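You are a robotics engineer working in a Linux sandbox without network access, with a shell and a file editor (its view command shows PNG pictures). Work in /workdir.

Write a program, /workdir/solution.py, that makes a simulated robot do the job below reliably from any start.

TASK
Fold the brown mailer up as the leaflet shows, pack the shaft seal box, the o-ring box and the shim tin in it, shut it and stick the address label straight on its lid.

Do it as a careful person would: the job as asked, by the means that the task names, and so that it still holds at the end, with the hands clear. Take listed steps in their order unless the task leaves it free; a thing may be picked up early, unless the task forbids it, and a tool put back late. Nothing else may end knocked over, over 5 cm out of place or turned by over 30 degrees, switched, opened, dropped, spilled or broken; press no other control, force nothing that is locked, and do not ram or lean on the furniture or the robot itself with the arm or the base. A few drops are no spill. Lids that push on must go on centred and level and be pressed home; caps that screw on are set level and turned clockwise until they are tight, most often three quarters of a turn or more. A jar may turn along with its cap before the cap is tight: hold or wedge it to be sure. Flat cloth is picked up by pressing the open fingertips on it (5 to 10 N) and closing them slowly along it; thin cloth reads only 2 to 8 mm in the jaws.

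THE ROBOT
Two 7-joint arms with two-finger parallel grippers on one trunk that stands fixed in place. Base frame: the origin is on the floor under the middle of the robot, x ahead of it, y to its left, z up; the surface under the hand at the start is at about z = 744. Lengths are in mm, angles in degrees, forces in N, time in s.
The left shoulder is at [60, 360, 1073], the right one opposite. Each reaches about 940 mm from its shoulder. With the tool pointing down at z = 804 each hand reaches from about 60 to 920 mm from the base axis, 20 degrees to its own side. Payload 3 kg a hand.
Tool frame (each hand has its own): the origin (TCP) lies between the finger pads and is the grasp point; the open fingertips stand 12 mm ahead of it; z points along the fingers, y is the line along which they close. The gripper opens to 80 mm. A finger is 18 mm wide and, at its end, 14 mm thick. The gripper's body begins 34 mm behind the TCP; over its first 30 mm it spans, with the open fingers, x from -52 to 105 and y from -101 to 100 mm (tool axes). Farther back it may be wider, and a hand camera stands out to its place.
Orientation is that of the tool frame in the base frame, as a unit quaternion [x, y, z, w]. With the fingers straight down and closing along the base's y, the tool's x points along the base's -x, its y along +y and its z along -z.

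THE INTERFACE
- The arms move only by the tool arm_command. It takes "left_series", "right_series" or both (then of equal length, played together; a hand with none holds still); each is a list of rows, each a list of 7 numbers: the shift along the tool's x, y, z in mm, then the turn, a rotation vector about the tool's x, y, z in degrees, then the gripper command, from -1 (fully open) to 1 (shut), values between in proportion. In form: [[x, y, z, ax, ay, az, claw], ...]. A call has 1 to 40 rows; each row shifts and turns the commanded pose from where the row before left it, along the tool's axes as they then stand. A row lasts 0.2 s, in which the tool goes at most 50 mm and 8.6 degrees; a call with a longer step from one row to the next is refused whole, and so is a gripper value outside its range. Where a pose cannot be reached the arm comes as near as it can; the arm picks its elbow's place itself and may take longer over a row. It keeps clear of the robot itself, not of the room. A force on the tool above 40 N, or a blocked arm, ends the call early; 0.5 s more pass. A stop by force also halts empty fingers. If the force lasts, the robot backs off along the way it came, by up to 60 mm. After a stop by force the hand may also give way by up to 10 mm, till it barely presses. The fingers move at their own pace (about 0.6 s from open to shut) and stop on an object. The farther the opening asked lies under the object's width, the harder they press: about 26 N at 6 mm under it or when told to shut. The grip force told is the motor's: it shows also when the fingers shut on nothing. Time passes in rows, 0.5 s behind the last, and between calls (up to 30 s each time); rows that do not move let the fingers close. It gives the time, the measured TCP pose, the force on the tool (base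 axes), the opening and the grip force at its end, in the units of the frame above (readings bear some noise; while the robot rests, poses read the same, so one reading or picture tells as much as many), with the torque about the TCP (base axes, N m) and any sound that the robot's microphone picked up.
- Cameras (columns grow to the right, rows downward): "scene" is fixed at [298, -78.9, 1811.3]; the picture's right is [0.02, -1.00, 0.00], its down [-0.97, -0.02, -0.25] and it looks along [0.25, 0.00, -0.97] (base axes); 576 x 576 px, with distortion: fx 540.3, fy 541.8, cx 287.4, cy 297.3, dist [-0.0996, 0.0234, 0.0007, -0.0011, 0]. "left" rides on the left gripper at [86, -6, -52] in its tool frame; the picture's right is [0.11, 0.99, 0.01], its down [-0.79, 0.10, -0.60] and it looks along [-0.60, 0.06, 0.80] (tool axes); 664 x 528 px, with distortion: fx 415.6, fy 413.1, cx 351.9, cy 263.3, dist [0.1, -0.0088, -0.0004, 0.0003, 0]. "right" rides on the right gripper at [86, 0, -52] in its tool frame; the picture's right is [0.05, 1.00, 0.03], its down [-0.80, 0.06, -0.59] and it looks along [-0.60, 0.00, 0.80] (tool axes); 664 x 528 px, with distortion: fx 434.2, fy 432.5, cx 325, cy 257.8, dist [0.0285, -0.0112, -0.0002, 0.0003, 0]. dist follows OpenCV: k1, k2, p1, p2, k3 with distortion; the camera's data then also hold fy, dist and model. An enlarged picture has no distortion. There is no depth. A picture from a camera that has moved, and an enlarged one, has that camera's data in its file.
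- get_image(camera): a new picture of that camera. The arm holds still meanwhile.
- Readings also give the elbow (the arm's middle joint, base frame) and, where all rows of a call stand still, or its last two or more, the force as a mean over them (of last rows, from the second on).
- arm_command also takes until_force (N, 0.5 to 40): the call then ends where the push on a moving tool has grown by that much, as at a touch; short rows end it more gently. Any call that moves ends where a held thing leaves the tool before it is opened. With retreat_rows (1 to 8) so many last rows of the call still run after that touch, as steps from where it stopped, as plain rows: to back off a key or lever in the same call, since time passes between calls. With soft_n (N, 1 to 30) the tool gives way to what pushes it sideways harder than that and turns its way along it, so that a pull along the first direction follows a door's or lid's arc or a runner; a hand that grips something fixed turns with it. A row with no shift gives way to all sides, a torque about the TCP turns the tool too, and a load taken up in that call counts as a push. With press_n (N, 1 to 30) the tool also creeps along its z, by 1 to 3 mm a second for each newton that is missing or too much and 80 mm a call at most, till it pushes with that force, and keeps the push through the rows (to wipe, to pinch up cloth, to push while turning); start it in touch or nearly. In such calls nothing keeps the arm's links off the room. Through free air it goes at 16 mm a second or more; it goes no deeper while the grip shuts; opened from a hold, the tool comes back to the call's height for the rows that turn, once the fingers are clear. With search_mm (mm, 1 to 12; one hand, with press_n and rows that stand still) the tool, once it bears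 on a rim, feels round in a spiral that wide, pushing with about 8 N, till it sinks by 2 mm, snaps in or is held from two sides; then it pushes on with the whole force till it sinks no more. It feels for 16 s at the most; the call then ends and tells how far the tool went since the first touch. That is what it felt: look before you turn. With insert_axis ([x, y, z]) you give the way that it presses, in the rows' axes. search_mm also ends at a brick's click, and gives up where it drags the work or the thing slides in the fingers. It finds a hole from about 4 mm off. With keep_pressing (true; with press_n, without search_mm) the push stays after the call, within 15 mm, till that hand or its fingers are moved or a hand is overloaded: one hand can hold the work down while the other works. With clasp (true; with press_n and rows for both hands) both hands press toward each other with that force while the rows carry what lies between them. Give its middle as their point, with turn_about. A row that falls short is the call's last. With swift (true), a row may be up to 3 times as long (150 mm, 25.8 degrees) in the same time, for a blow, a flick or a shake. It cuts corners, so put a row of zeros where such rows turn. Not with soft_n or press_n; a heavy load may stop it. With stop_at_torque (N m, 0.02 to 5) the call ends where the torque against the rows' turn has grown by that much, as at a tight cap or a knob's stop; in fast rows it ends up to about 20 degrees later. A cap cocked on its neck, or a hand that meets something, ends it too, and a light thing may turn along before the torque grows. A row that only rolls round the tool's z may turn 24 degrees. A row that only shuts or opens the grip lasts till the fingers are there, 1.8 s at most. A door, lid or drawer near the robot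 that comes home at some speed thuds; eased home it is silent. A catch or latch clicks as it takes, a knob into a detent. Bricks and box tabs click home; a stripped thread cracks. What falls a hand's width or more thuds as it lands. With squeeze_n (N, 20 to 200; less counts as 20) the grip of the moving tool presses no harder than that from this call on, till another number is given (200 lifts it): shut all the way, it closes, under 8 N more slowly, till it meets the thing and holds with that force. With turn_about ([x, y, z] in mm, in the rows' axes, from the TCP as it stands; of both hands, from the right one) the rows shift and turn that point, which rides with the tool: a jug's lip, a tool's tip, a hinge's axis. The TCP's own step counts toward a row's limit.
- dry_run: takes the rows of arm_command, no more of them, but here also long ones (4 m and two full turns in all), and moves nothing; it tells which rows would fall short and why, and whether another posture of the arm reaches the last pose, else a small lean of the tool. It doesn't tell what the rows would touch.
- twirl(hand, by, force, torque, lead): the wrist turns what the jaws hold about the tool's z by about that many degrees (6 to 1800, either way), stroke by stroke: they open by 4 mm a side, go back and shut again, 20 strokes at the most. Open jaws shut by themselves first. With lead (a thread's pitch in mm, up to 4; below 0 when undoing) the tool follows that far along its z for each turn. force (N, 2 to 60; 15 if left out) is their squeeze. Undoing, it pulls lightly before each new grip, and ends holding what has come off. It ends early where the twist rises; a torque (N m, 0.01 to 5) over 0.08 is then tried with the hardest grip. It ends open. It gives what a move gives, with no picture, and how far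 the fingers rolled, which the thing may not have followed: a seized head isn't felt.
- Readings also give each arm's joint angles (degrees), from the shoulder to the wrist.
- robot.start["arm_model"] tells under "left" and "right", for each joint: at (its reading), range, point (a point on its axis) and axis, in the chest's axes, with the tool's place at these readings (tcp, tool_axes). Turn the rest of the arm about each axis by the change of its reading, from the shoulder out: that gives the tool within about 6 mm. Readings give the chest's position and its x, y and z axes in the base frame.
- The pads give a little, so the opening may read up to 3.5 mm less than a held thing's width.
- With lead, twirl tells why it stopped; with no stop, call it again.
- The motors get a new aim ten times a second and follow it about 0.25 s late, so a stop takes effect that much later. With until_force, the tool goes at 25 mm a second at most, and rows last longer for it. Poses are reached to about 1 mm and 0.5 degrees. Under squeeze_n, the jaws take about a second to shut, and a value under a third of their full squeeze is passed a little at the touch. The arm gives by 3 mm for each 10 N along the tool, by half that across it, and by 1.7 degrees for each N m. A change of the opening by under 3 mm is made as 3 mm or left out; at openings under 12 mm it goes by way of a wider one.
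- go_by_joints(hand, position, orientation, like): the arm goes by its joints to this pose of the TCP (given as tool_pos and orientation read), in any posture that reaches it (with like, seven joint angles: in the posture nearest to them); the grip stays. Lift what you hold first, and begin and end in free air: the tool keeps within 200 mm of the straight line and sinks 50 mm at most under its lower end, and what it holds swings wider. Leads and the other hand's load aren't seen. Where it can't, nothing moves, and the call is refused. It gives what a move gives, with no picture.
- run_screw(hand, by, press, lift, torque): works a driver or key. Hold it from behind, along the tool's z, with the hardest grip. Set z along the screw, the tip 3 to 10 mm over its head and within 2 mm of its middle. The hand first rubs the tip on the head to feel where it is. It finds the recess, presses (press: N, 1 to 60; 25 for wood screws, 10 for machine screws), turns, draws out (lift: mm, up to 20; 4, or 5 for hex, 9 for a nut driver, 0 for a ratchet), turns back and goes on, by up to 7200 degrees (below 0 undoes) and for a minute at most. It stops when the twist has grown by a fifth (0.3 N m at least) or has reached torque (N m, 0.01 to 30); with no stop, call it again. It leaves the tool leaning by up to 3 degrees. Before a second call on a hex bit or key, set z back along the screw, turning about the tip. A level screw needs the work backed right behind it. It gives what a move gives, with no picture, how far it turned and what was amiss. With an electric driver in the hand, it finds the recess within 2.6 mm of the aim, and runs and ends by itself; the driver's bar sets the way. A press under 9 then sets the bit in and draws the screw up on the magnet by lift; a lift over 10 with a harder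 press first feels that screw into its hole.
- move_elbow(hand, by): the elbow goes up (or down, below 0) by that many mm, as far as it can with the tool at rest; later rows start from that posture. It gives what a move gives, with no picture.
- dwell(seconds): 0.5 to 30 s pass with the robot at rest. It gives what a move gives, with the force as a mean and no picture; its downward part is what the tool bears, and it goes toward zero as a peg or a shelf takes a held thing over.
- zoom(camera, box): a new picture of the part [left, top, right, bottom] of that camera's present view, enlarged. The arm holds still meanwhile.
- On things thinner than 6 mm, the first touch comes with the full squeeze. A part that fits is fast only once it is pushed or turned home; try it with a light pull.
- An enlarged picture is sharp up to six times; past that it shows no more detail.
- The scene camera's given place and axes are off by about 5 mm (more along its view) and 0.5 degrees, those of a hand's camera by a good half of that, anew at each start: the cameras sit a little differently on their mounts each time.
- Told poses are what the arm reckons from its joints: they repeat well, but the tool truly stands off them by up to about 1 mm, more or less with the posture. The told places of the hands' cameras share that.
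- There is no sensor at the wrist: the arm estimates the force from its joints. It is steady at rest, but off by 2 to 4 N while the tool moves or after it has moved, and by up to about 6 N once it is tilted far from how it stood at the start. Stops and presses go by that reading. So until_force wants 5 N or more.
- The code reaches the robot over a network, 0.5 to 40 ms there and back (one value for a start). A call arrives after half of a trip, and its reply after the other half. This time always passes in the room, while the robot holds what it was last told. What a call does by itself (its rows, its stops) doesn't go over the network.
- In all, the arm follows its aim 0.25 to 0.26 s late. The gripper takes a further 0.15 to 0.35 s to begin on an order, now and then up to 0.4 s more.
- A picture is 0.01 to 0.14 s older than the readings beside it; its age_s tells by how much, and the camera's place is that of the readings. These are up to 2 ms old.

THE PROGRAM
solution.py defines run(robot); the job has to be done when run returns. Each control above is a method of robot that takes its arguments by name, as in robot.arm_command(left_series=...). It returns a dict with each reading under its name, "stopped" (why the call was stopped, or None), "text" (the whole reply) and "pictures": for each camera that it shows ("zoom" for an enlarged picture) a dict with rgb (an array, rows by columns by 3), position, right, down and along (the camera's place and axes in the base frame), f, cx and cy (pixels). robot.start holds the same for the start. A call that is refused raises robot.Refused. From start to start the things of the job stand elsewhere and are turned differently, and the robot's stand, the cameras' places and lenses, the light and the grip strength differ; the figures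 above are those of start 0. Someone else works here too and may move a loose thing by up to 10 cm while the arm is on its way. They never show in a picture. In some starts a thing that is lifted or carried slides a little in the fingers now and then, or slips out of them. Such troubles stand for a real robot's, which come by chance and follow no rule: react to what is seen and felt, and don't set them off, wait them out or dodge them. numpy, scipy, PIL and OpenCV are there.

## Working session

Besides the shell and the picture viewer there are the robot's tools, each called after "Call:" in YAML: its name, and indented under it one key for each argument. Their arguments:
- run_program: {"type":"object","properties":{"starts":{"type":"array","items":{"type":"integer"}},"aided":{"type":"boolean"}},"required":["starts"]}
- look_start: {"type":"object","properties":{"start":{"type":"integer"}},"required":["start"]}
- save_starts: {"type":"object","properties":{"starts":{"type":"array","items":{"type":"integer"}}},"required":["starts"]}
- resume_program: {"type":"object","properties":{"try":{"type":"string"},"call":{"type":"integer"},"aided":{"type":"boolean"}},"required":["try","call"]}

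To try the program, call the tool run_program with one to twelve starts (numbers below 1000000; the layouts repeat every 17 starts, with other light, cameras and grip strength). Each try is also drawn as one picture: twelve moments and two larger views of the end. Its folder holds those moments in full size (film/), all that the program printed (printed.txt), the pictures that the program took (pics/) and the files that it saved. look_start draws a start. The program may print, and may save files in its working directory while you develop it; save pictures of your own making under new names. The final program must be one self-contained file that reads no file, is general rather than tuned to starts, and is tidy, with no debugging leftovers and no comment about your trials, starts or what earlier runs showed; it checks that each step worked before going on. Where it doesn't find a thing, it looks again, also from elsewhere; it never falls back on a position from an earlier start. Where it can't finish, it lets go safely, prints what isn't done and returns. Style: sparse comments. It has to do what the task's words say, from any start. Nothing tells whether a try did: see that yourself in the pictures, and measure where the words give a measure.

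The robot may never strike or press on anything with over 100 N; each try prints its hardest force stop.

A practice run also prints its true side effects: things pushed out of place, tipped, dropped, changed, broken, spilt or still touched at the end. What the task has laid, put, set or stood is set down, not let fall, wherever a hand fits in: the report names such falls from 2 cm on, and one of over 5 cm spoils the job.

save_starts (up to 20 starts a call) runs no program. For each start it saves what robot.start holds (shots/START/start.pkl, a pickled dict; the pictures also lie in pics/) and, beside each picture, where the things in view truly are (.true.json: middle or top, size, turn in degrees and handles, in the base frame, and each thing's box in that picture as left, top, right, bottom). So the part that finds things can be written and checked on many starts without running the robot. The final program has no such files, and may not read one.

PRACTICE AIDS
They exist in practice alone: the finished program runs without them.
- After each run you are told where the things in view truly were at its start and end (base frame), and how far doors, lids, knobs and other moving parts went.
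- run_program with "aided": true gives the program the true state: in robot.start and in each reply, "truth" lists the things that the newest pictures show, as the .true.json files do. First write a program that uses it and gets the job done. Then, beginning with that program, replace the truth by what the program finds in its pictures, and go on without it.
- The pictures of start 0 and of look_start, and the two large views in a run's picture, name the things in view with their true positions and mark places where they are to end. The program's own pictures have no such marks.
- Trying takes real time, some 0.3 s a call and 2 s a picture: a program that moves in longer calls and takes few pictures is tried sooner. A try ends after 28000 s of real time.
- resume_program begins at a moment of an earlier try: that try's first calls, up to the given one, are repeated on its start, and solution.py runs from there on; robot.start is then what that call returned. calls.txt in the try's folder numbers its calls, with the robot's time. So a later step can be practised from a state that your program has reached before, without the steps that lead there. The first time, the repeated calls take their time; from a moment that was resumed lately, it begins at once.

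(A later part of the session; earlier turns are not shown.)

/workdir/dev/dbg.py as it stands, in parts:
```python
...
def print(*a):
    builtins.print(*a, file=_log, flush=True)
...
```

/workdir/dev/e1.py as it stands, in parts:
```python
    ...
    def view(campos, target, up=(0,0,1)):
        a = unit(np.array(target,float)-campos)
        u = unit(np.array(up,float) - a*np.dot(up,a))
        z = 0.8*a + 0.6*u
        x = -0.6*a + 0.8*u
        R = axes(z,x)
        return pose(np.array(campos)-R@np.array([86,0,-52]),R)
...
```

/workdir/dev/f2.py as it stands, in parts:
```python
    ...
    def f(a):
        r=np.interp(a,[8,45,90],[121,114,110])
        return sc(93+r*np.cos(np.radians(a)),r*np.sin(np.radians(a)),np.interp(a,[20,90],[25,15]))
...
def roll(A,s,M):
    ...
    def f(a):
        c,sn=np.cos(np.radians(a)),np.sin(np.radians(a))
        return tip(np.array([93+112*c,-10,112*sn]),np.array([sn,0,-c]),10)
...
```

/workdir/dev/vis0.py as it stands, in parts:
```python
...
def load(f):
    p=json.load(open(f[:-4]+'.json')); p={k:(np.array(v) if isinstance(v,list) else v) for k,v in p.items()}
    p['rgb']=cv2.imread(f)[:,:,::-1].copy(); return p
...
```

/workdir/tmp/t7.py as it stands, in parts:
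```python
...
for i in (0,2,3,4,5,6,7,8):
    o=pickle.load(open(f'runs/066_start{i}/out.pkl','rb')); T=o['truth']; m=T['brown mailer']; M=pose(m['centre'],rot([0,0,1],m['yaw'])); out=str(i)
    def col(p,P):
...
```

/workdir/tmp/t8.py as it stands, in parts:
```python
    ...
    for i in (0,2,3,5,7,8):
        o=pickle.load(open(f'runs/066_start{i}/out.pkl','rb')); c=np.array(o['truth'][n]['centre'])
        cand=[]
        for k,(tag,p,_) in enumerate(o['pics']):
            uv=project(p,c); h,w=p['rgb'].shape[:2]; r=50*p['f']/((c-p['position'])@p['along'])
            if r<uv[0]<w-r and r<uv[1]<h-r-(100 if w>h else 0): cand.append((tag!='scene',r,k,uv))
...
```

```bash
cd /workdir && cat > src/a_geom.py <<'E'
"""Folds a roll-end mailer from its flat blank, packs three parts in it, shuts it and labels it.

Lengths are in mm and angles in degrees; poses are 4 x 4 matrices. The mailer's frame lies in the
middle of its floor panel, with x to its right, y toward the lid's hinge and z up.
"""
import cv2
import numpy as np
from scipy.spatial.transform import Rotation

HANDS = ("left", "right")
OTHER = {"left": "right", "right": "left"}
OUTWARD = {"left": 1, "right": -1}
X, Y, Z = np.eye(3)


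class Trouble(Exception):
    """A step went wrong; it may be tried again."""


class Stuck(Exception):
    """The job cannot go on."""


# ---------------------------------------------------------------- geometry

def unit(v):
    v = np.asarray(v, float)
    return v / np.linalg.norm(v, axis=-1, keepdims=True)


def cs(angle):
    return np.cos(np.radians(angle)), np.sin(np.radians(angle))


def wrap(angle, period=360):
    return (angle + period / 2) % period - period / 2


def rot(axis, angle):
    x, y, z = unit(axis)
    c, s = cs(angle)
    K = np.array([[0, -z, y], [z, 0, -x], [-y, x, 0]])
    return np.eye(3) + s * K + (1 - c) * K @ K


def pose(p=(0, 0, 0), R=np.eye(3)):
    T = np.eye(4)
    T[:3, :3], T[:3, 3] = R, p
    return T


def level(x, y, z, yaw):
    return pose((x, y, z), rot(Z, yaw))


def yaw_of(T):
    return np.degrees(np.arctan2(T[1, 0], T[0, 0]))


def hinge(point, axis, angle):
    R = rot(axis, angle)
    return pose(point - R @ point, R)


def inv(T):
    return pose(-T[:3, :3].T @ T[:3, 3], T[:3, :3].T)


def apply(T, points):
    return np.asarray(points, float) @ T[:3, :3].T + T[:3, 3]


def up(T, by):
    return pose(by * Z) @ T


def back(T, by):
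    return T @ pose(-by * Z)


def step(A, B):
    D = inv(A) @ B
    return D[:3, 3], Rotation.from_matrix(D[:3, :3]).as_rotvec(degrees=True)


def nudge(six):
    return pose(six[:3], Rotation.from_rotvec(six[3:], degrees=True).as_matrix())


def subdivide(start, way, mm, deg):
    out = []
    for T in way:
        shift, turn = step(start, T)
        n = max(1, int(np.ceil(max(np.linalg.norm(shift) / mm, np.linalg.norm(turn) / deg))))
        out += [start @ nudge(np.r_[shift, turn] * (i + 1) / n) for i in range(n)]
        start = T
    return out


def arc(f, a, b, pitch=8):
    return [f(v) for v in np.linspace(a, b, 1 + max(1, int(np.ceil(abs(b - a) / pitch))))[1:]]


def aimed(z, x):
    z = unit(z)
    x = unit(x - z * np.dot(x, z))
    return np.column_stack([x, np.cross(z, x), z])


def hand(point, camera=(0, -1), lean=(0, 0), at=(0, 0, 12)):
    """The pose that puts the tool's point `at` on `point`, fingers down, the wrist leaning toward `lean`."""
    R = aimed(-Z, np.array([*camera, 0.0]))
    if np.any(lean):
        R = rot((-lean[1], lean[0], 0), np.hypot(*lean)) @ R
    return pose(point - R @ at, R)


class Slab:
    """A convex outline in the xy plane, extruded from z = low to high."""

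    def __init__(self, outline, low, high, pitch=6):
        P = np.array(outline, float)
        P = P[cv2.convexHull(P.astype(np.float32), returnPoints=False).ravel()]
        foot, top = (np.c_[P, np.full(len(P), z)] for z in (low, high))
        sides = unit(np.cross(np.roll(top, -1, 0) - top, Z))
        self.corners = np.vstack([foot, top])
        self.normals = np.vstack([sides, Z, -Z])
        self.offsets = (self.corners @ self.normals.T).max(0)
        samples = []
        for i, side in enumerate(sides):
            j = (i + 1) % len(P)
            for a, b, face in ((top[i], top[j], Z), (foot[i], foot[j], -Z), (foot[i], top[i], sides[i - 1])):
                n = int(np.linalg.norm(b - a) / pitch + 0.3)
                samples += [(a + (b - a) * (k + 0.5) / n, side, face) for k in range(n)]
        self.edge, self.side, self.face = np.array(samples).transpose(1, 0, 2)

    def distance(self, points):
        return (points @ self.normals.T - self.offsets).max(-1)

    def hides(self, eye, points):
        """Which of the points lie behind the slab, as seen from the eye."""
        rate = (points - eye) @ self.normals.T + 1e-9
        t = (self.offsets - self.normals @ eye) / rate
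        enter = np.where(rate < 0, t, 0).max(-1).clip(0)
        return enter < np.where(rate > 0, t, 1).min(-1).clip(max=1)


def block(length, width, low, high, pitch=3):
    return Slab([(a * length / 2, b * width / 2) for a in (-1, 1) for b in (-1, 1)], low, high, pitch)


def disc(diameter, low, high):
    return Slab(np.transpose(cs(np.arange(0, 360, 10))) * diameter / 2, low, high, 3)


# ---------------------------------------------------------------- the mailer

def mailer_panels():
    """name: (parent, a point of the crease, the way from the crease into the panel, slab)"""
    def both(*half):
        return [(s * x, y) for x, y in half for s in (1, -1)]

    panels = {
        "floor": (None, (0, 0), (0, 1), both((93, -59), (93, 59))),
        "front": ("floor", (0, -59), (0, -1), both((90, -121.5), (90, -59))),
        "back": ("floor", (0, 59), (0, 1), both((90, 59), (90, 122))),
        "lid": ("back", (0, 122), (0, 1), both((82.3, 122), (82.3, 236.4))),
        "tuck": ("lid", (0, 236.4), (0, 1),
                 both((77, 236.4), (77, 271), (75.3, 279), (70.6, 286.2), (63.4, 291), (55, 292.6))),
    }
    ear = [(89.7, 62), (140, 62), (143.7, 66), (143.7, 104), (119, 117.5), (89.7, 119.5)]
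    wing = [(82.3, 124.5), (90, 125.6), (100, 130), (109, 136.5), (118, 146), (126, 156.5), (135.3, 172),
            (135.3, 210.5), (82.3, 229.7)]
    for s in (1, -1):
        for name, parent, outline in (
                ("front ear", "front", [(x, -y) for x, y in ear]),
                ("back ear", "back", ear),
                ("wing", "lid", wing),
                ("side", "floor", [(93, -60.3), (156.2, -60.3), (156.2, 60.3), (93, 60.3)]),
                ("rim", ("side", s), [(156.2, -56.4), (162.8, -56), (162.8, 56), (156.2, 56.4)]),
                ("liner", ("rim", s), [(162.8, -56), (222.8, -53), (222.8, 53), (162.8, 56)])):
            panels[name, s] = (parent, (s * outline[0][0], 0), (s, 0), [(s * x, y) for x, y in outline])
    return {name: (parent, np.r_[point, 0.0], np.cross(np.r_[way, 0], Z), Slab(outline, -1.5, 1.5))
            for name, (parent, point, way, outline) in panels.items()}


PANELS = mailer_panels()


def panel_frames(M, folds):
    frames = {None: M}
    for name, (parent, point, axis, _) in PANELS.items():
        angle = folds.get(name)
        frames[name] = frames[parent] @ hinge(point, axis, angle) if angle else frames[parent]
    return frames


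def mailer_body(M, folds):
    frames = panel_frames(M, folds)
    return [(panel[3], frames[name]) for name, panel in PANELS.items()]
E
cat > src/c_vision.py <<'E'


# ---------------------------------------------------------------- vision

def brownness(rgb):
    red, green = np.log(rgb[..., 0] / rgb[..., 1]), np.log(rgb[..., 1] / rgb[..., 2])
    return np.clip(np.minimum(red + green, 3 * np.minimum(red, green) + 0.15) / 0.45, 0, 1)


def purpleness(rgb):
    return np.clip(np.log(rgb[..., 0] * rgb[..., 2] / rgb[..., 1] ** 2) / 0.5, 0, 1)


def greenness(rgb):
    return np.clip(np.log(rgb[..., 1] / np.maximum(rgb[..., 0], 0.8 * rgb[..., 2])) / 0.45, 0, 1)


def paleness(rgb):
    return np.clip(rgb[..., 0], 0, 1.6)


class View:
    """An undistorted picture, its colours given as multiples of the table's."""

    def __init__(self, camera, picture, mount, balls, table):
        self.camera, self.balls = camera, balls
        axes = np.column_stack([picture[k] for k in ("right", "down", "along")])
        self.told = pose(picture["position"], Rotation.from_matrix(axes).as_matrix())
        self.C = self.told @ nudge(mount)
        self.f = np.array([picture["f"], picture.get("fy", picture["f"])])
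        self.centre = np.array([picture["cx"], picture["cy"]])
        rgb = np.asarray(picture["rgb"], np.float32) + 4
        self.size = np.array(rgb.shape[1::-1])
        if picture.get("dist") is not None:
            K = np.array([[self.f[0], 0, self.centre[0]], [0, self.f[1], self.centre[1]], [0, 0, 1]])
            maps = cv2.initUndistortRectifyMap(K, np.array(picture["dist"]), None, K, rgb.shape[1::-1], cv2.CV_32F)
            rgb = cv2.remap(rgb, *maps, cv2.INTER_LINEAR, borderMode=cv2.BORDER_REPLICATE)
        self.rgb = cv2.GaussianBlur(rgb, (0, 0), 0.6)
        self.rgb /= self.table_colour(table)

    def table_colour(self, points):
        seen = points[self.sees(points)]
        colours = self.sample(self.rgb, seen) if len(seen) > 30 else self.rgb[::12, ::12].reshape(-1, 3)
        tint = np.abs(np.log(colours[:, 0] / colours[:, 2])) - 0.1 * np.log(colours[:, 1])
        return np.median(colours[tint < np.percentile(tint, 10) + 0.15], 0)

    def project(self, points):
        P = apply(inv(self.C), points)
        return P[..., :2] / np.maximum(P[..., 2:], 1) * self.f + self.centre

    def sample(self, image, points):
        uv = self.project(points).astype(np.float32)
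        out = cv2.remap(image, uv.reshape(len(uv), -1, 2), None, cv2.INTER_LINEAR, borderMode=cv2.BORDER_REPLICATE)
        return out.reshape(uv.shape[:-1] + image.shape[2:])

    def sees(self, points):
        """Which points lie in the picture and are not hidden by the robot."""
        uv = self.project(points)
        rays = unit(points - self.C[:3, 3])
        balls = self.balls[:, :3] - self.C[:3, 3]
        tangent = (balls ** 2).sum(1) - (self.balls[:, 3] + 3) ** 2
        hidden = rays @ balls[tangent > 0].T > np.sqrt(tangent[tangent > 0])
        return ((uv > 8) & (uv < self.size - 9)).all(-1) & ~hidden.any(-1)

    def plan(self, frame, xs, ys):
        """The picture laid on a plane, indexed by x and y, and where it is seen."""
        grid = apply(frame, np.stack(np.meshgrid(xs, ys, [0], indexing="ij"), -1)[:, :, 0])
        return self.sample(self.rgb, grid), self.sees(grid)

    def contour(self, body):
        """Points on each slab's outline in this view: the slab's number, the point, the way out."""
        eye, rows = self.C[:3, 3], []
        for k, (slab, T) in enumerate(body):
            sight = apply(inv(T), eye) - slab.edge
            on = (sight * slab.side).sum(1) * (sight * slab.face).sum(1) < 0
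            out = unit(np.cross(np.cross(slab.side[on], slab.face[on]), sight[on]))
            out *= np.sign((out * (slab.side + slab.face)[on]).sum(1))[:, None]
            rows.append((np.full(on.sum(), k), apply(T, slab.edge[on]), out @ T[:3, :3].T))
        index, points, out = map(np.concatenate, zip(*rows))
        seen = self.sees(points)
        return index[seen], points[seen], out[seen]

    def covered(self, body, points, through=False):
        """Which points lie behind the body; with `through`, also those in front of it."""
        eye = self.C[:3, 3]
        if through:
            points = eye + 5 * (points - eye)
        hidden = np.zeros(points.shape[:-1], bool)
        for slab, T in body:
            hidden |= slab.hides(apply(inv(T), eye), apply(inv(T), points))
        return hidden

    def edges(self, body, image, reach, behind=()):
        """How far outside the body's outline the image steps down, point by point."""
        index, points, out = self.contour(body)
        free = ~self.covered(body, points + 0.3 * out, True) & ~self.covered(body, points + 4 * out, True)
        free &= ~self.covered(behind, points)
        index, points, out = index[free], points[free], out[free]
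        pixel = np.linalg.norm(points - self.C[:3, 3], axis=1) / self.f[0]
        if not len(points):
            return index, points, out, pixel, pixel, pixel
        n = int(min(reach / np.median(pixel), 60)) + 4
        offsets = np.arange(-n, n + 1) * pixel[:, None]
        profile = self.sample(image, points[:, None] + offsets[..., None] * out[:, None])
        drop = (profile[:, :-4] + profile[:, 1:-3] - profile[:, 3:-1] - profile[:, 4:]) / 2
        best = 1 + (drop * (1 - 0.4 * np.abs(np.linspace(-1, 1, 2 * n - 3))))[:, 1:-1].argmax(1)
        a, b, c = (drop[np.arange(len(best)), best + i] for i in (-1, 0, 1))
        found = best + 2 - n + np.clip((c - a) / np.maximum(4 * b - 2 * a - 2 * c, 1e-6), -1, 1)
        return index, points, out, found * pixel, b, pixel


def fit(views, colour, build, guess, spread, reaches=(12, 6, 3, 2), behind=(), mounts=None):
    """Moves the body build(x) onto its outline in the views.

    Gives x, the share of the outline that was found where it should be, and the outline's seen points.
    With mounts(x), the cameras' own offsets are fitted too.
    """
    guess, spread = np.array(guess, float), np.array(spread, float)
    images = [colour(view.rgb) for view in views]

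    def cameras(x):
        return [view.told @ nudge(mounts(x)[view.camera]) if mounts else view.C for view in views]

    def residuals(x):
        frames = np.array([T for _, T in build(x)])
        return np.concatenate([np.einsum("ni,nij,nj->n", plane @ inv(C), frames[index], local)
                               for C, (index, local, plane) in zip(cameras(x), marks)])

    x = guess.copy()
    for reach in reaches:
        body, marks, strength, noise = build(x), [], [], []
        inverse = np.array([inv(T) for _, T in body])
        for view, image, view.C in zip(views, images, cameras(x)):
            index, points, out, offset, drop, pixel = view.edges(body, image, reach, behind)
            local = np.einsum("nij,nj->ni", inverse[index], np.c_[points, np.ones(len(points))])
            marks.append((index, local, np.c_[out, -(out * points).sum(1) - offset] @ view.C))
            strength.append(np.clip((drop - 0.1) / 0.2, 0, 1))
            noise.append(0.5 + 0.5 * pixel)
        strength, noise = np.concatenate(strength), np.concatenate(noise)
        if len(noise) < 12:
            return guess, 0.0, 0
        r = residuals(x)
        J = np.transpose([(residuals(x + 0.01 * e) - r) / 0.01 for e in np.eye(len(x))])
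        change = np.zeros(len(x))
        for scale in (reach, reach / 2, reach / 4, reach / 4):
            w = strength / (2 * noise) ** 2 / (1 + ((r + J @ change) / np.maximum(scale, noise)) ** 2) ** 2
            change = np.linalg.solve(J.T * w @ J + np.diag(spread ** -2), (guess - x) / spread ** 2 - J.T * w @ r)
        x += change
    return x, np.mean((strength > 0.3) & (np.abs(r + J @ change) < 1 + noise)), len(noise)
E
cat > dev/vt.py <<'E'
import sys,pickle,glob,time
src=''.join(open(f).read() for f in sorted(glob.glob('/workdir/src/*.py')))
exec(compile(src,'/workdir/tmp/all.py','exec')); open('/workdir/tmp/all.py','w').write(src)
np.set_printoptions(precision=1,suppress=True,linewidth=220)
def overlay(v,body,col=(0,0,255),im=None,vis=True):
    if im is None: im=np.clip(v.rgb*130,0,255).astype(np.uint8)[...,::-1].copy()
    i,p,o=v.contour(body)
    if vis and len(p): p=p[~v.covered(body,p+0.5*o)]
    for u in v.project(p): cv2.circle(im,(int(u[0]*16),int(u[1]*16)),14,col,-1,cv2.LINE_AA,4)
    return im
def sheet(ims,cols,w,f='/workdir/tmp/a.png'):
    ims=[cv2.resize(i,(w,int(i.shape[0]*w/i.shape[1])),interpolation=cv2.INTER_AREA) for i in ims]; h=max(i.shape[0] for i in ims)
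    ims=[np.vstack([i,np.zeros((h-i.shape[0],w,3),np.uint8)]) for i in ims]
    while len(ims)%cols: ims.append(0*ims[0])
    cv2.imwrite(f,np.vstack([np.hstack(ims[r:r+cols]) for r in range(0,len(ims),cols)]))
E
cat > tmp/t1.py <<'E'
exec(open('/workdir/dev/vt.py').read())
CAMS=('scene','left','right')
for i in (0,2,3,4,5,6,7,8):
    o=pickle.load(open(f'runs/066_start{i}/out.pkl','rb')); m=o['truth']['brown mailer']; t=np.r_[m['centre'],m['yaw']]
    table=np.array([(x,y,t[2]) for x in range(380,800,15) for y in range(-300,500,15)])
    V=[View(c,p,np.zeros(6),np.zeros((0,4)),table) for k,(c,p,r) in enumerate(o['pics']) if k in(1,4,5,6,7,8,9,10,11)]
    t0=time.time()
    x,q,n=fit(V,brownness,lambda x:mailer_body(level(*x[:4]),{}),np.r_[t+[4,-4,3,2],np.zeros(18)],np.r_[20,20,20,10,[5,5,8,.5,.5,.5],[3,3,3,.3,.3,.3]*2],(16,8,4,2,2),mounts=lambda x:dict(zip(CAMS,x[4:].reshape(3,6))))
    print(i,x[:4]-t,'touch',np.array([o['touchleft'],o['touchright']])-1.5-x[2],'%.2f'%q,n,x[4:],'%.1fs'%(time.time()-t0))
    if i==3:
        b=mailer_body(level(*x[:4]),{}); sheet([overlay(v,b) for v in V[:3]]+[cv2.cvtColor((brownness(v.rgb)*255).astype(np.uint8),cv2.COLOR_GRAY2BGR) for v in V[:3]],3,500)
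    out=[]
    for v in V:
        ix,p,ou,off,d,px=v.edges(mailer_body(level(*x[:4]),{}),brownness(v.rgb),3); top=p[:,2]>x[2]
        out.append('%.1f/%.1f'%(np.median(off[top&(d>.2)]),np.median(off[~top&(d>.2)]) if (~top).sum()>3 else 9))
    print('    ',out)
E
python3 tmp/t1.py
```

```text
0 [ 0.1  0.2 -0.1  0.4] touch [-0.1  0.4] 0.93 1956 [ 0.5  3.  -0.6  0.2 -0.3 -0.3  0.5 -1.4  4.  -0.   0.1  0.   1.3  0.8  1.5 -0.1 -0.3  0.2] 0.3s
     ['0.1/-0.1', '0.1/0.1', '-0.1/0.0', '-0.2/0.3', '0.2/-0.2', '0.0/-0.4', '0.1/-1.0', '-0.0/-0.0', '-0.1/0.2']
2 [-1.1  0.8  0.2 -0.1] touch [ 0.  -0.4] 0.94 1909 [-3.   1.9  0.2  0.  -0.1  0.3  1.1 -2.9  6.5 -0.2  0.1 -0.2  1.1 -2.3  1.   0.2 -0.   0.2] 0.3s
     ['-0.0/-0.1', '0.0/-0.2', '-0.3/-0.0', '-0.0/-0.1', '0.2/-0.1', '-0.0/-0.1', '-0.1/-0.1', '-0.1/-0.0', '0.1/-0.3']
3 [-0.3 -0.5  0.7 -0.4] touch [ 0.6 -0.3] 0.94 1918 [-2.4 -2.   5.4  0.5 -0.2  0.3 -1.7  1.1 -0.7  0.1 -0.   0.   0.8  1.9 -8.1 -0.  -0.1  0.2] 0.3s
     ['0.0/-0.0', '-0.0/0.2', '0.0/0.0', '-0.0/0.0', '0.0/0.2', '0.0/0.2', '-0.1/-0.1', '-0.1/-0.4', '0.1/-0.1']
4 [-1.   0.1 -0.2 -0. ] touch [0.6 0.1] 0.93 1974 [-0.2  4.7 -0.2 -0.2 -0.3 -0.1 -1.4 -2.2  1.5 -0.3  0.3  0.1  1.4  1.1  5.6 -0.1 -0.  -0.2] 0.3s
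     ['0.0/-0.2', '0.3/-0.8', '-0.2/-0.1', '-0.2/-0.3', '0.4/0.1', '0.0/0.1', '-0.0/0.0', '-0.3/0.2', '0.4/-0.4']
5 [ 0.4  0.9 -0.2 -0.3] touch [ 0.2 -0.1] 0.93 2021 [-2.9  4.5  2.3  0.  -0.1  0.3  0.1 -3.9  7.4  0.1  0.1 -0.1  0.9  2.1 -1.5 -0.2 -0.   0.2] 0.3s
     ['0.1/-0.1', '0.4/-0.1', '-0.3/0.1', '-0.1/-0.3', '0.1/0.8', '0.2/0.1', '0.0/-0.0', '-0.2/0.1', '0.1/-0.2']
6 [0.  0.6 0.3 0.3] touch [0.5 0.2] 0.95 1848 [-0.9  2.2  9.2  0.6 -0.1 -0.1 -1.7 -1.2  0.4 -0.2 -0.3  0.2 -1.7  0.3 -0.1  0.1 -0.   0. ] 0.3s
     ['0.2/-0.1', '0.1/0.0', '-0.2/0.1', '-0.0/0.1', '0.1/0.1', '0.2/0.3', '0.1/-0.2', '-0.1/0.0', '-0.0/0.1']
7 [ 0.5 -0.6 -0.5 -0.2] touch [1.1 1. ] 0.93 2106 [ 3.7  1.2 10.   0.  -0.2  0.3 -0.8  1.5  3.6  0.2 -0.1 -0.1  3.4 -2.3  6.3  0.1  0.1 -0.2] 0.3s
     ['0.0/0.1', '0.2/-0.4', '-0.0/0.0', '-0.1/0.5', '0.1/0.2', '0.1/-0.7', '-0.1/-0.2', '-0.1/0.1', '0.2/-0.2']
8 [ 0.6 -0.1 -1.1  0.4] touch [0.9 0.8] 0.93 1941 [ 2.6  3.1 13.   0.1  0.6  0.   0.9 -0.7 -0.3 -0.3  0.4  0.3 -0.7 -1.1  2.4 -0.2 -0.1 -0.2] 0.3s
     ['0.1/-0.1', '0.0/-0.4', '-0.4/0.0', '-0.0/-0.3', '0.0/0.0', '0.0/-0.3', '-0.1/-0.3', '-0.1/9.0', '0.0/-0.1']
```

View /workdir/tmp/a.png

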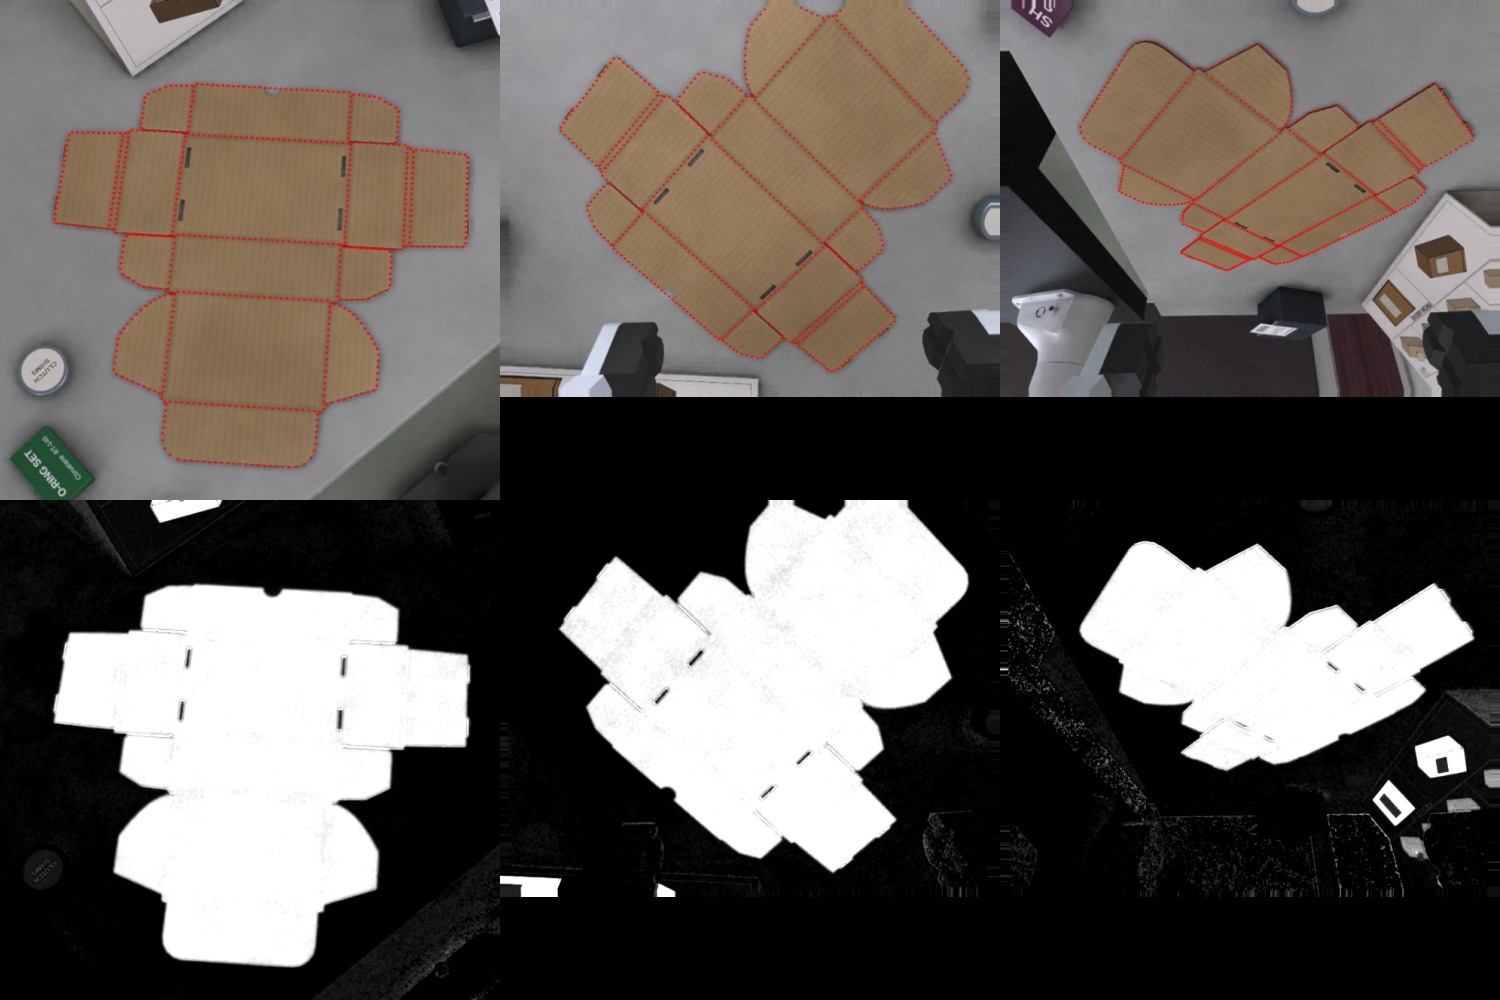

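```bash
cd /workdir && python3 - <<'E'
s=open('src/c_vision.py').read()
s=s.replace("+ 0.15) / 0.45, 0, 1)","+ 0.15) / 0.52, 0, 1)")
s=s.replace('''class View:''','''def tinness(rgb):
    """High on the tin's cream top, low on its blue rim."""
    return 0.3 + 2 * np.clip(np.log(rgb[..., 0] / rgb[..., 2]), -0.2, 0.08) + 0.3 * np.clip(rgb[..., 2], 0.6, 1.1)


class View:''')
s+='''

def search(view, colour, body, around, span, yaws, mm, margin, count=1):
    """The likeliest level poses of a body within `span` of a point, with their scores, best first."""
    xs, ys = (np.arange(-v, v, mm) for v in span)
    rgb, seen = view.plan(pose(around), xs, ys)
    image = np.where(seen, colour(rgb) - 0.5, 0).astype(np.float32)
    eye, scores = view.C[:3, 3] - around, []
    for yaw in yaws:
        shadows = [apply(level(0, 0, 0, yaw) @ T, slab.corners) - eye for slab, T in body]
        shadows = [(eye - P * eye[2] / P[:, 2:])[:, :2] / mm for P in shadows]
        n = int(np.abs(np.vstack(shadows)).max() + margin / mm) + 2
        mask = np.ones((2 * n + 1, 2 * n + 1), np.uint8)
        for P in shadows:
            cv2.fillConvexPoly(mask, cv2.convexHull(np.round(8 * (P + n)).astype(np.int32)), 0, shift=3)
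        inside = cv2.dilate(mask, None) == 0
        ring = (mask > 0) & (cv2.distanceTransform(mask, cv2.DIST_L2, 3) <= margin / mm)
        scores.append(cv2.filter2D(image, -1, inside / inside.sum() - ring / ring.sum(),
                                   borderType=cv2.BORDER_CONSTANT))
    best, which, found = np.max(scores, 0), np.argmax(scores, 0), []
    for _ in range(count):
        i, j = np.unravel_index(best.argmax(), best.shape)
        found.append((float(best[i, j]), np.r_[around + [xs[i], ys[j], 0], yaws[which[i, j]]]))
        cv2.circle(best, (int(j), int(i)), int(30 / mm), -1, -1)
    return found


def find_table(view, z):
    """The table's frame, on its front edge with x pointing inward, and how deep it is free."""
    xs, ys, lines = np.arange(190, 1050, 2), np.arange(-350, 560, 8), []
    for yaw in np.arange(-25, 25.1, 0.5):
        rgb, seen = view.plan(level(0, 0, z, yaw), xs, ys)
        seen &= np.subtract.outer(xs * cs(yaw)[0], ys * cs(yaw)[1]) > 190
        shade = np.log(rgb) @ [[0.33, 2, 1], [0.33, -2, 1], [0.33, 0, -2]]
        rise = np.clip(shade[3:] - shade[:-3], -0.08, 0.08) * (seen[3:] & seen[:-3])[..., None]
        front = np.linalg.norm(rise[:, ys > -150].mean(1), axis=1) * (xs[3:] < 520)
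        lines.append((front.max(), yaw, front, rise))
    top, yaw, front, rise = max(lines, key=lambda line: line[0])
    near = np.flatnonzero((front > 0.6 * top) & (np.abs(xs[3:] - xs[3 + front.argmax()]) < 25))
    edge = xs[near[-1]]
    rear = np.linalg.norm(cv2.blur(rise, (40, 1)), axis=2).max(1) * (xs[3:] > edge + 380)
    return level(0, 0, z, yaw) @ pose(edge * X), xs[np.argmax(rear > 0.7 * rear.max())] - edge
'''
open('src/c_vision.py','w').write(s)
E
cat > tmp/t2.py <<'E'
exec(open('/workdir/dev/vt.py').read())
CAMS=('scene','left','right'); ims=[]
KINDS={'shaft seal box':(purpleness,(51,51,18)),'o-ring box':(greenness,(69,45,17)),'shim tin':(tinness,(41,41,17)),'address label':(paleness,(60,85,75))}
def shape(n,x):
    a,b,h=x
    return disc(a,h-.2,h) if n=='shim tin' else block(a,b,h-.2 if n=='address label' else 0,h)
for i in (0,2,3,4,5,6,7,8):
    o=pickle.load(open(f'runs/066_start{i}/out.pkl','rb')); m=o['truth']['brown mailer']; t=np.r_[m['centre'],m['yaw']]
    table=np.array([(x,y,t[2]) for x in range(380,800,15) for y in range(-300,500,15)])
    V=[View(c,p,np.zeros(6),np.zeros((0,4)),table) for k,(c,p,r) in enumerate(o['pics'])]
    t0=time.time()
    (sc,g),=search(V[0],brownness,mailer_body(pose(),{}),np.array([570,50,744.]),(520,700),np.arange(-180,180,5),5,20)
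    x,q,n=fit(V[:2]+V[4:],brownness,lambda x:mailer_body(level(*x[:4]),{}),np.r_[g,np.zeros(18)],np.r_[20,20,20,10,[5,5,8,.5,.5,.5],[3,3,3,.3,.3,.3]*2],(20,10,4,2,2),mounts=lambda x:dict(zip(CAMS,x[4:].reshape(3,6))))
    print(i,'%.2f'%sc,g-t,x[:4]-t,'touch',np.array([o['touchleft'],o['touchright']])-1.5-x[2],'%.2f'%q,x[6::6],'%.1fs'%(time.time()-t0))
    mt=dict(zip(CAMS,x[4:].reshape(3,6))); z=x[2]-1.5
    V=[View(c,p,mt[c],np.zeros((0,4)),table) for k,(c,p,r) in enumerate(o['pics'])]
    T,d=find_table(V[0],z); print('   table',T[:2,3],yaw_of(T),d)
    im=overlay(V[0],[(Slab([(0,-300),(d,-300),(d,600),(0,600)],-.1,0,40),T)]); 
    for nme,(col,size) in KINDS.items():
        tr=o['truth'][nme]; s=''
        for sc,g in search(V[0],col,[(shape(nme,size),pose(-size[2]*Z))],np.array([600,50,z+size[2]]),(400,650),{'shim tin':[0],'shaft seal box':np.arange(0,90,15)}.get(nme,np.arange(0,180,10)),2,4 if nme=='shim tin' else 8,2):
            y,q,n=fit(V[1:],col,lambda x:[(shape(nme,x[3:]),level(x[0],x[1],z,x[2]))],np.r_[g[[0,1,3]],size],[9,9,15,4,4,1],(8,4,2))
            s+=' | %.2f %s q%.2f n%d'%(sc,np.r_[y[:2]-tr['centre'][:2],wrap(y[2]-tr['yaw'],90)],q,n)
        print('   ',nme,s)
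    ims.append(im)
sheet(ims,4,400)
E
python3 tmp/t2.py
```

```text
0 0.95 [-1. -2. -2. 70.] [  6.  -11.2  -7.2  69.5] touch [7.  7.5] 0.09 [-1.5  0.8 -2.7] 0.6s
   table [351.7 -40.1] -6.5 484
    shaft seal box  | 0.87 [-0.6 -6.1 -0. ] q0.30 n469 | 0.29 [170.3 384.4   4.6] q0.19 n150
    o-ring box  | 0.74 [-2.4 -6.1 -0.3] q0.43 n209 | 0.33 [ 13.4 -34.5  -2.1] q0.07 n291
    shim tin  | 0.26 [ 1.1 -5.2 35. ] q0.26 n72 | 0.20 [  68.6 -624.    35. ] q0.07 n183
    address label  | 0.70 [ 0.  -7.1 -0.5] q0.67 n509 | 0.36 [ 20.4 -23.9  -0.4] q0.46 n403
2 0.82 [  3.  -6.   6. 111.] [ 23.8 -19.1   3.8 119.8] touch [-3.6 -4. ] 0.14 [-4.2  4.   0.9] 0.6s
   table [366.8  48.3] 7.499999999999999 456
    shaft seal box  | 0.77 [ 3.2  0.4 -1.6] q0.71 n160 | 0.26 [-16.8 -23.6  -1.4] q0.25 n183
    o-ring box  | 0.82 [4.5 3.  0.1] q0.47 n172 | 0.35 [-19.1 -22.1  -0.5] q0.20 n172
    shim tin  | 0.26 [1.9 0.2 5. ] q0.58 n147 | 0.20 [  76.5 -542.     5. ] q0.16 n75
    address label  | 0.65 [3.4 3.6 5.1] q0.52 n227 | 0.34 [25.8 18.9  0.5] q0.31 n229
3 0.81 [  -7.    5.   -5. -178.] [  -0.3   -0.3    0.3 -180.4] touch [1.  0.1] 0.60 [ 6.6  0.2 -7.2] 0.6s
   table [264.8 -25.5] -5.5 476
    shaft seal box  | 0.80 [ 2.   0.6 -0.7] q0.49 n328 | 0.24 [ 286.4 -808.1  -40.3] q0.26 n160
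    o-ring box  | 0.81 [-4.2  9.  -0.5] q0.31 n250 | 0.38 [29.2  9.6  0.1] q0.19 n232
    shim tin  | 0.21 [-0.2 -3.  -1. ] q0.74 n207 | 0.19 [ -14.3 -688.3   -1. ] q0.18 n72
    address label  | 0.90 [  0.7   1.4 -32.7] q0.33 n204 | 0.49 [ 23.  -12.  -24.2] q0.21 n192
4 0.79 [  5.  -8.   9. 119.] [ 20.2 -20.9   0.2 120. ] touch [ 0.2 -0.3] 0.14 [-0.6  1.6 -0.2] 0.6s
   table [254.   -2.2] -0.5 480
    shaft seal box  | 0.81 [ 0.5  2.2 -0.3] q0.44 n160 | 0.21 [27.5 24.9 -0.3] q0.21 n160
    o-ring box  | 0.84 [-5.3  0.2 -0.8] q0.45 n183 | 0.34 [-32.1  24.5  -1. ] q0.17 n172
    shim tin  | 0.27 [-1.8  0.2 10. ] q0.47 n163 | 0.21 [ -60.4 -552.4   10. ] q0.19 n113
    address label  | 0.96 [ -2.4   5.3 -21.6] q0.22 n334 | 0.47 [ 19.1  -8.7 -22.7] q0.24 n288
5 0.91 [  3. -10.   0. 132.] [  5.2  -8.2   7.5 130.4] touch [-7.5 -7.8] 0.04 [ 0.2  1.  -0.4] 0.6s
   table [316.    5.5] 1.0 394
    shaft seal box  | 0.84 [ 4.1 -7.  14.1] q0.23 n407 | 0.31 [ 66.9 375.4 -17.6] q0.32 n92
    o-ring box  | 0.75 [ 1.2 -5.9 34.7] q0.16 n552 | 0.33 [  0.7 -34.8  44.1] q0.09 n620
    shim tin  | 0.23 [  4.9  -7.2 -19. ] q0.38 n285 | 0.18 [ 282.3 -477.4  -19. ] q0.13 n130
    address label  | 0.79 [ 9.4 -9.1  9.5] q0.24 n409 | 0.42 [ 42.2 -11.3  10.9] q0.15 n389
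6 0.86 [ -1. -11.  -7.  62.] [ -6.9 -19.6  -0.4  63.3] touch [1.2 0.9] 0.07 [ 0.6  0.3 -0.4] 0.6s
   table [320.5  59.4] 10.5 458
    shaft seal box  | 0.83 [-19.6  -5.3   5.9] q0.38 n473 | 0.23 [-46.2 -18.4  23.9] q0.03 n542
    o-ring box  | 0.89 [-20.5  -5.4   0.6] q0.31 n290 | 0.33 [ -3.2 -25.    0.5] q0.11 n333
    shim tin  | 0.27 [-18.5  -5.9 -18. ] q0.30 n116 | 0.23 [ 329.7 -571.2  -18. ] q0.12 n108
    address label  | 0.89 [-17.7  -9.    1.1] q0.26 n323 | 0.48 [12.9 -9.5  3.4] q0.24 n317
7 0.70 [  1.   1.   3. -12.] [ 0.5 -0.6 -0.5 -0.2] touch [1.1 1. ] 0.93 [9.7 3.6 6.2] 0.6s
   table [361.2  80.1] 12.5 424
    shaft seal box  | 0.84 [-0.8 -2.1 -9.2] q0.48 n185 | 0.24 [-13.3 -29.3 -36.9] q0.09 n183
    o-ring box  | 0.84 [ 2.  -0.1 41. ] q0.16 n379 | 0.36 [-28.2 -12.4  33.2] q0.09 n435
    shim tin  | 0.20 [  0.9  -1.9 -29.1] q0.88 n267 | 0.17 [ 351.9 -513.3  -29. ] q0.13 n108
    address label  | 0.77 [ -2.5  -1.1 -23.3] q0.28 n262 | 0.42 [ 26.6   7.9 -37.2] q0.18 n228
8 0.89 [ 9. 14. -1. 91.] [24.9 16.7  4.9 89.6] touch [-5.1 -5.2] 0.06 [ 0.7 -0.4 -0.1] 0.6s
   table [312.   35.5] 6.5 468
    shaft seal box  | 0.87 [  0.3  19.5 -30.6] q0.15 n348 | 0.24 [ 195.3 -688.9   18.5] q0.07 n160
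    o-ring box  | 0.87 [ 2.7 19.5  2.5] q0.35 n279 | 0.36 [ 14.2  41.  -17.5] q0.08 n228
    shim tin  | 0.26 [ 2.3 18.5  6. ] q0.50 n72 | 0.20 [  55.5 -716.3    6. ] q0.15 n72
    address label  | 0.67 [  1.9  17.6 -24.5] q0.23 n192 | 0.41 [ 34.9  25.5 -20.4] q0.12 n192
```

View /workdir/tmp/a.png

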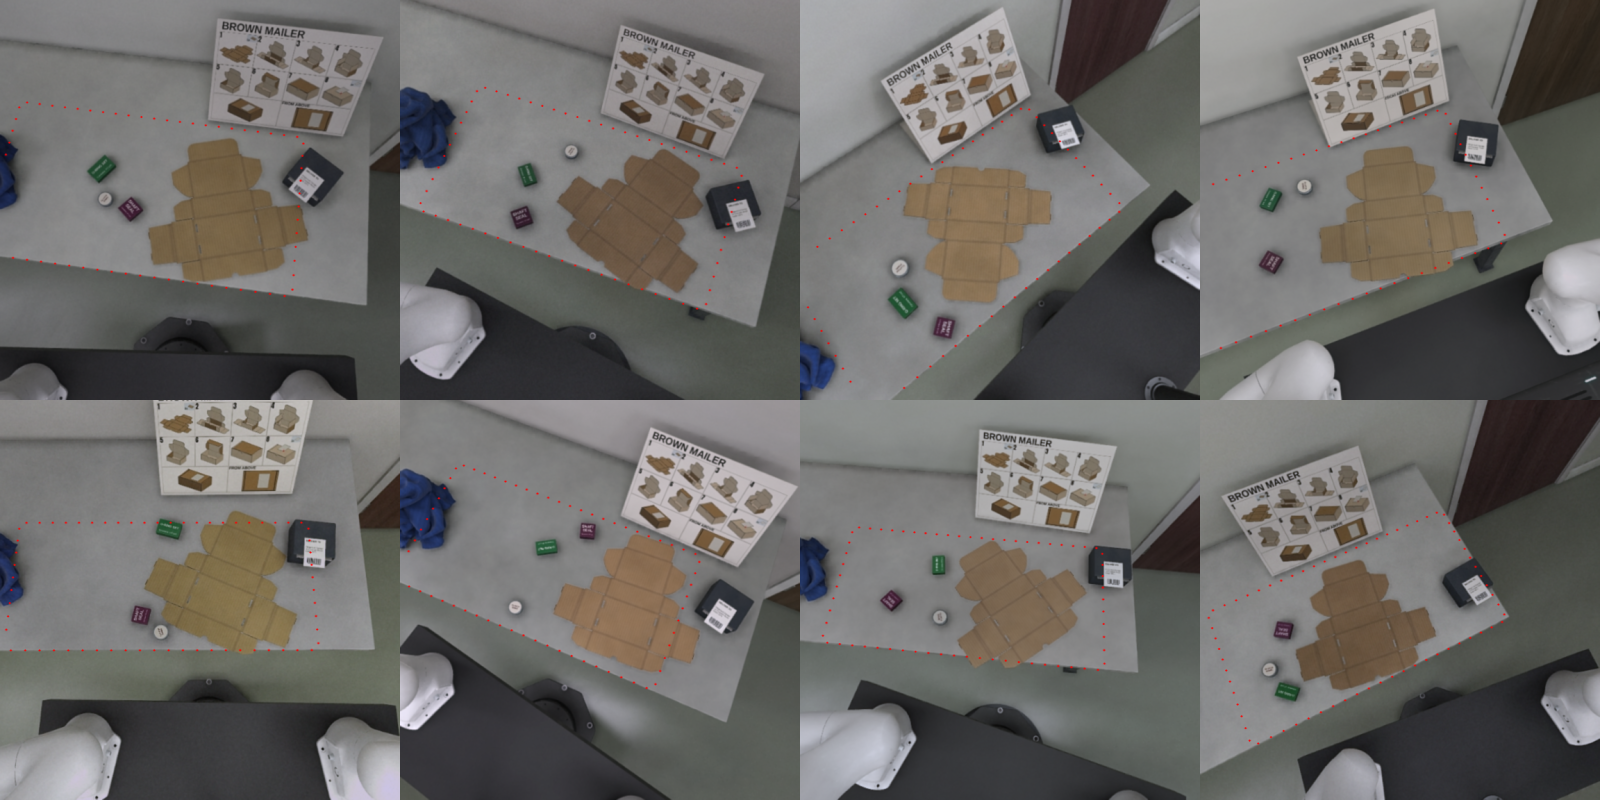

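```bash
cd /workdir && python3 - <<'E'
s=open('src/c_vision.py').read()
s=s.replace("P[:, 2:])[:, :2] / mm","P[:, 2:])[:, [1, 0]] / mm")
s=s.replace("""    rear = np.linalg.norm(cv2.blur(rise, (40, 1)), axis=2).max(1) * (xs[3:] > edge + 380)
""","""    rear = cv2.dilate(np.linalg.norm(cv2.blur(rise, (5, 1)), axis=2), np.ones((3, 1)))
    rear = cv2.erode(rear, np.ones((1, 28)), borderValue=0).max(1) * (xs[3:] > edge + 300)
""").replace("rear > 0.7 * rear.max()","rear > 0.5 * rear.max()")
open('src/c_vision.py','w').write(s)
E
python3 tmp/t2.py
```

```text
0 0.95 [-1. -2. -2.  0.] [ 0.1  0.2 -0.3  0.4] touch [0.1 0.6] 0.93 [-2.3  3.7  1.6] 0.6s
   table [356.  -37.4] -6.000000000000001 474
    shaft seal box  | 0.89 [-0.4  0.1 -0.3] q0.92 n405 | 0.28 [171.9 389.9   8.2] q0.23 n150
    o-ring box  | 0.72 [-0.8  0.7 -0.5] q0.84 n189 | 0.32 [-25.2   7.1  -1.2] q0.18 n172
    shim tin  | 0.26 [-2.3 -0.2 35. ] q0.46 n72 | 0.20 [  69.1 -615.6   35. ] q0.08 n184
    address label  | 0.71 [ 0.4  0.8 -0.3] q0.97 n516 | 0.37 [ 20.7 -15.8  -0.1] q0.64 n410
2 0.82 [ 3. -6.  6.  1.] [-1.1  0.8  0.2 -0.1] touch [ 0.  -0.4] 0.94 [-1.2  6.3  0.9] 0.6s
   table [362.9  47.8] 7.499999999999999 452
    shaft seal box  | 0.79 [-0.6  0.1 -2.5] q0.82 n164 | 0.26 [-20.4 -23.6  -0.7] q0.28 n184
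    o-ring box  | 0.80 [ 2.6 -0.2  0.3] q0.43 n172 | 0.35 [-19.9 -23.6   1.1] q0.22 n172
    shim tin  | 0.26 [-1.3  0.8  5. ] q0.63 n150 | 0.20 [  69.1 -543.8    5. ] q0.16 n76
    address label  | 0.66 [-1.3  1.   0.1] q1.00 n228 | 0.36 [18.4 17.5  0.3] q0.56 n233
3 0.81 [-7.  5. -5.  2.] [-0.3 -0.5  0.6 -0.4] touch [ 0.7 -0.2] 0.94 [ 4.5 -0.7 -8.2] 0.6s
   table [262.8 -25.3] -5.5 468
    shaft seal box  | 0.82 [ 2.   0.9 -1.1] q0.50 n329 | 0.25 [ 285.9 -809.   -40.3] q0.27 n160
    o-ring box  | 0.83 [ 2.3 -2.1 -0.2] q0.81 n268 | 0.35 [-22.9  -2.6  -0.3] q0.42 n267
    shim tin  | 0.21 [-0.  -2.6 -1. ] q0.74 n207 | 0.19 [ -14.7 -689.    -1. ] q0.18 n72
    address label  | 0.91 [-1.9  0.4  0.1] q0.99 n197 | 0.47 [ 21.1 -11.3   0.3] q0.58 n196
4 0.79 [ 5. -8.  9. -1.] [-1.   0.1 -0.3 -0. ] touch [0.7 0.2] 0.94 [-0.7  1.5  5.5] 0.6s
   table [256.   0.] 0.0 460
    shaft seal box  | 0.82 [-0.4 -2.7 -5.1] q0.53 n160 | 0.21 [20.1 12.9 -8.2] q0.21 n160
    o-ring box  | 0.85 [-4.   1.3  4.2] q0.48 n184 | 0.33 [ 22.  -19.2  -0. ] q0.16 n222
    shim tin  | 0.27 [-1.2 -1.6 10. ] q0.55 n163 | 0.20 [ -56.  -555.5   10. ] q0.16 n112
    address label  | 0.96 [-2.1  1.  -0.3] q0.99 n306 | 0.46 [ 20.5 -12.2  -0.2] q0.63 n269
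5 0.91 [ 3. -5.  0.  2.] [ 0.4  0.9 -0.3 -0.3] touch [0.3 0. ] 0.93 [ 0.6  7.2 -1.8] 0.6s
   table [308.    2.7] 0.5 466
    shaft seal box  | 0.84 [-1.2  2.8 -0.4] q0.46 n369 | 0.31 [ 69.6 386.6  41.1] q0.28 n94
    o-ring box  | 0.78 [-1.4 -0.7  0.7] q0.78 n543 | 0.35 [ -8.5 -28.1   0.8] q0.33 n614
    shim tin  | 0.24 [ -1.2   0.9 -19. ] q0.66 n268 | 0.18 [ 272.1 -471.6  -19. ] q0.07 n149
    address label  | 0.79 [-0.3  1.   0. ] q1.00 n465 | 0.43 [25.2 -1.6  0.4] q0.56 n450
6 0.86 [-6. -6. -7.  2.] [-0.   0.6  0.1  0.3] touch [0.7 0.4] 0.95 [ 7.9  0.3 -0.4] 0.6s
   table [342.2  63.4] 10.5 458
    shaft seal box  | 0.83 [0.9 0.9 0.6] q0.77 n431 | 0.22 [-26.6 -12.9  -1.6] q0.29 n521
    o-ring box  | 0.89 [-0.1  1.   0.5] q0.68 n272 | 0.33 [-19.3  22.7   0.6] q0.27 n217
    shim tin  | 0.27 [ -0.2  -0.9 -18. ] q0.71 n117 | 0.23 [ 350.6 -564.   -18. ] q0.16 n108
    address label  | 0.89 [0.  1.2 0.5] q1.00 n359 | 0.48 [25.5 -0.4  0.7] q0.58 n351
7 0.70 [ 1.  1.  3. -2.] [ 0.5 -0.6 -0.5 -0.2] touch [1.1 1. ] 0.94 [9.7 3.6 6.2] 0.6s
   table [361.2  80.1] 12.5 470
    shaft seal box  | 0.80 [ 1.1 -2.7  0.5] q0.75 n187 | 0.24 [-10.8 -32.7   4.5] q0.20 n188
    o-ring box  | 0.88 [ 2.7  0.9 -0.1] q0.70 n369 | 0.39 [-21.9  -8.9  -0.6] q0.32 n400
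    shim tin  | 0.20 [  0.9  -1.9 -29.1] q0.88 n266 | 0.17 [ 351.9 -513.3  -29. ] q0.13 n108
    address label  | 0.77 [-1.2 -0.6 -0.7] q0.96 n253 | 0.39 [24.1  4.4 -0.7] q0.59 n235
8 0.89 [ 9. 14. -1.  1.] [ 0.6 -0.1 -1.1  0.4] touch [0.9 0.8] 0.93 [11.8 -0.3  2.4] 0.6s
   table [309.7  38. ] 7.0 462
    shaft seal box  | 0.82 [ 0.1 -0.4  0.1] q0.91 n441 | 0.23 [ 188.6 -704.2  -27.9] q0.15 n160
    o-ring box  | 0.85 [ 0.7  1.9 -0.2] q0.37 n347 | 0.33 [-18.  -24.1  -0.9] q0.15 n430
    shim tin  | 0.26 [ 0.2 -0.7  6. ] q0.76 n72 | 0.20 [  54.1 -732.4    6. ] q0.17 n72
    address label  | 0.66 [-0.5  1.8 -0.7] q0.99 n192 | 0.42 [24.7  6.8 -0.5] q0.55 n192
```

```bash
cd /workdir && cat > tmp/t3.py <<'E'
exec(open('/workdir/dev/vt.py').read())
rows=[]
for n,col in (('shim tin',tinness),('shaft seal box',purpleness),('o-ring box',greenness)):
    a=[];b=[]
    for i in (0,3,4,5,8):
        o=pickle.load(open(f'runs/066_start{i}/out.pkl','rb')); c=np.array(o['truth'][n]['centre'])
        table=np.array([(x,y,c[2]-9) for x in range(380,800,15) for y in range(-300,500,15)])
        V=[View(cc,p,np.zeros(6),np.zeros((0,4)),table) for k,(cc,p,r) in enumerate(o['pics'])]
        for sc in (1,0):
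            cand=[(45*v.f[0]/np.linalg.norm(c-v.C[:3,3]),k) for k,v in enumerate(V) if (v.camera=='scene')==sc and v.sees(c+np.array([[40,0,0],[-40,0,0],[0,40,0],[0,-40,0]])).all()]
            r,k=max(cand) if cand else (20,0); v=V[k]; crop=cv2.resize(cv2.getRectSubPix(v.rgb,(int(2*r),int(2*r)),tuple(v.project(c))),(150,150),interpolation=cv2.INTER_LINEAR)
            a.append(np.clip(crop*170,0,255).astype(np.uint8)[...,::-1]); b.append(cv2.cvtColor(np.clip(col(crop)*255,0,255).astype(np.uint8),cv2.COLOR_GRAY2BGR))
    rows+=a+b
sheet(rows,10,150)
E
python3 tmp/t3.py
```

```text
(no output)
```

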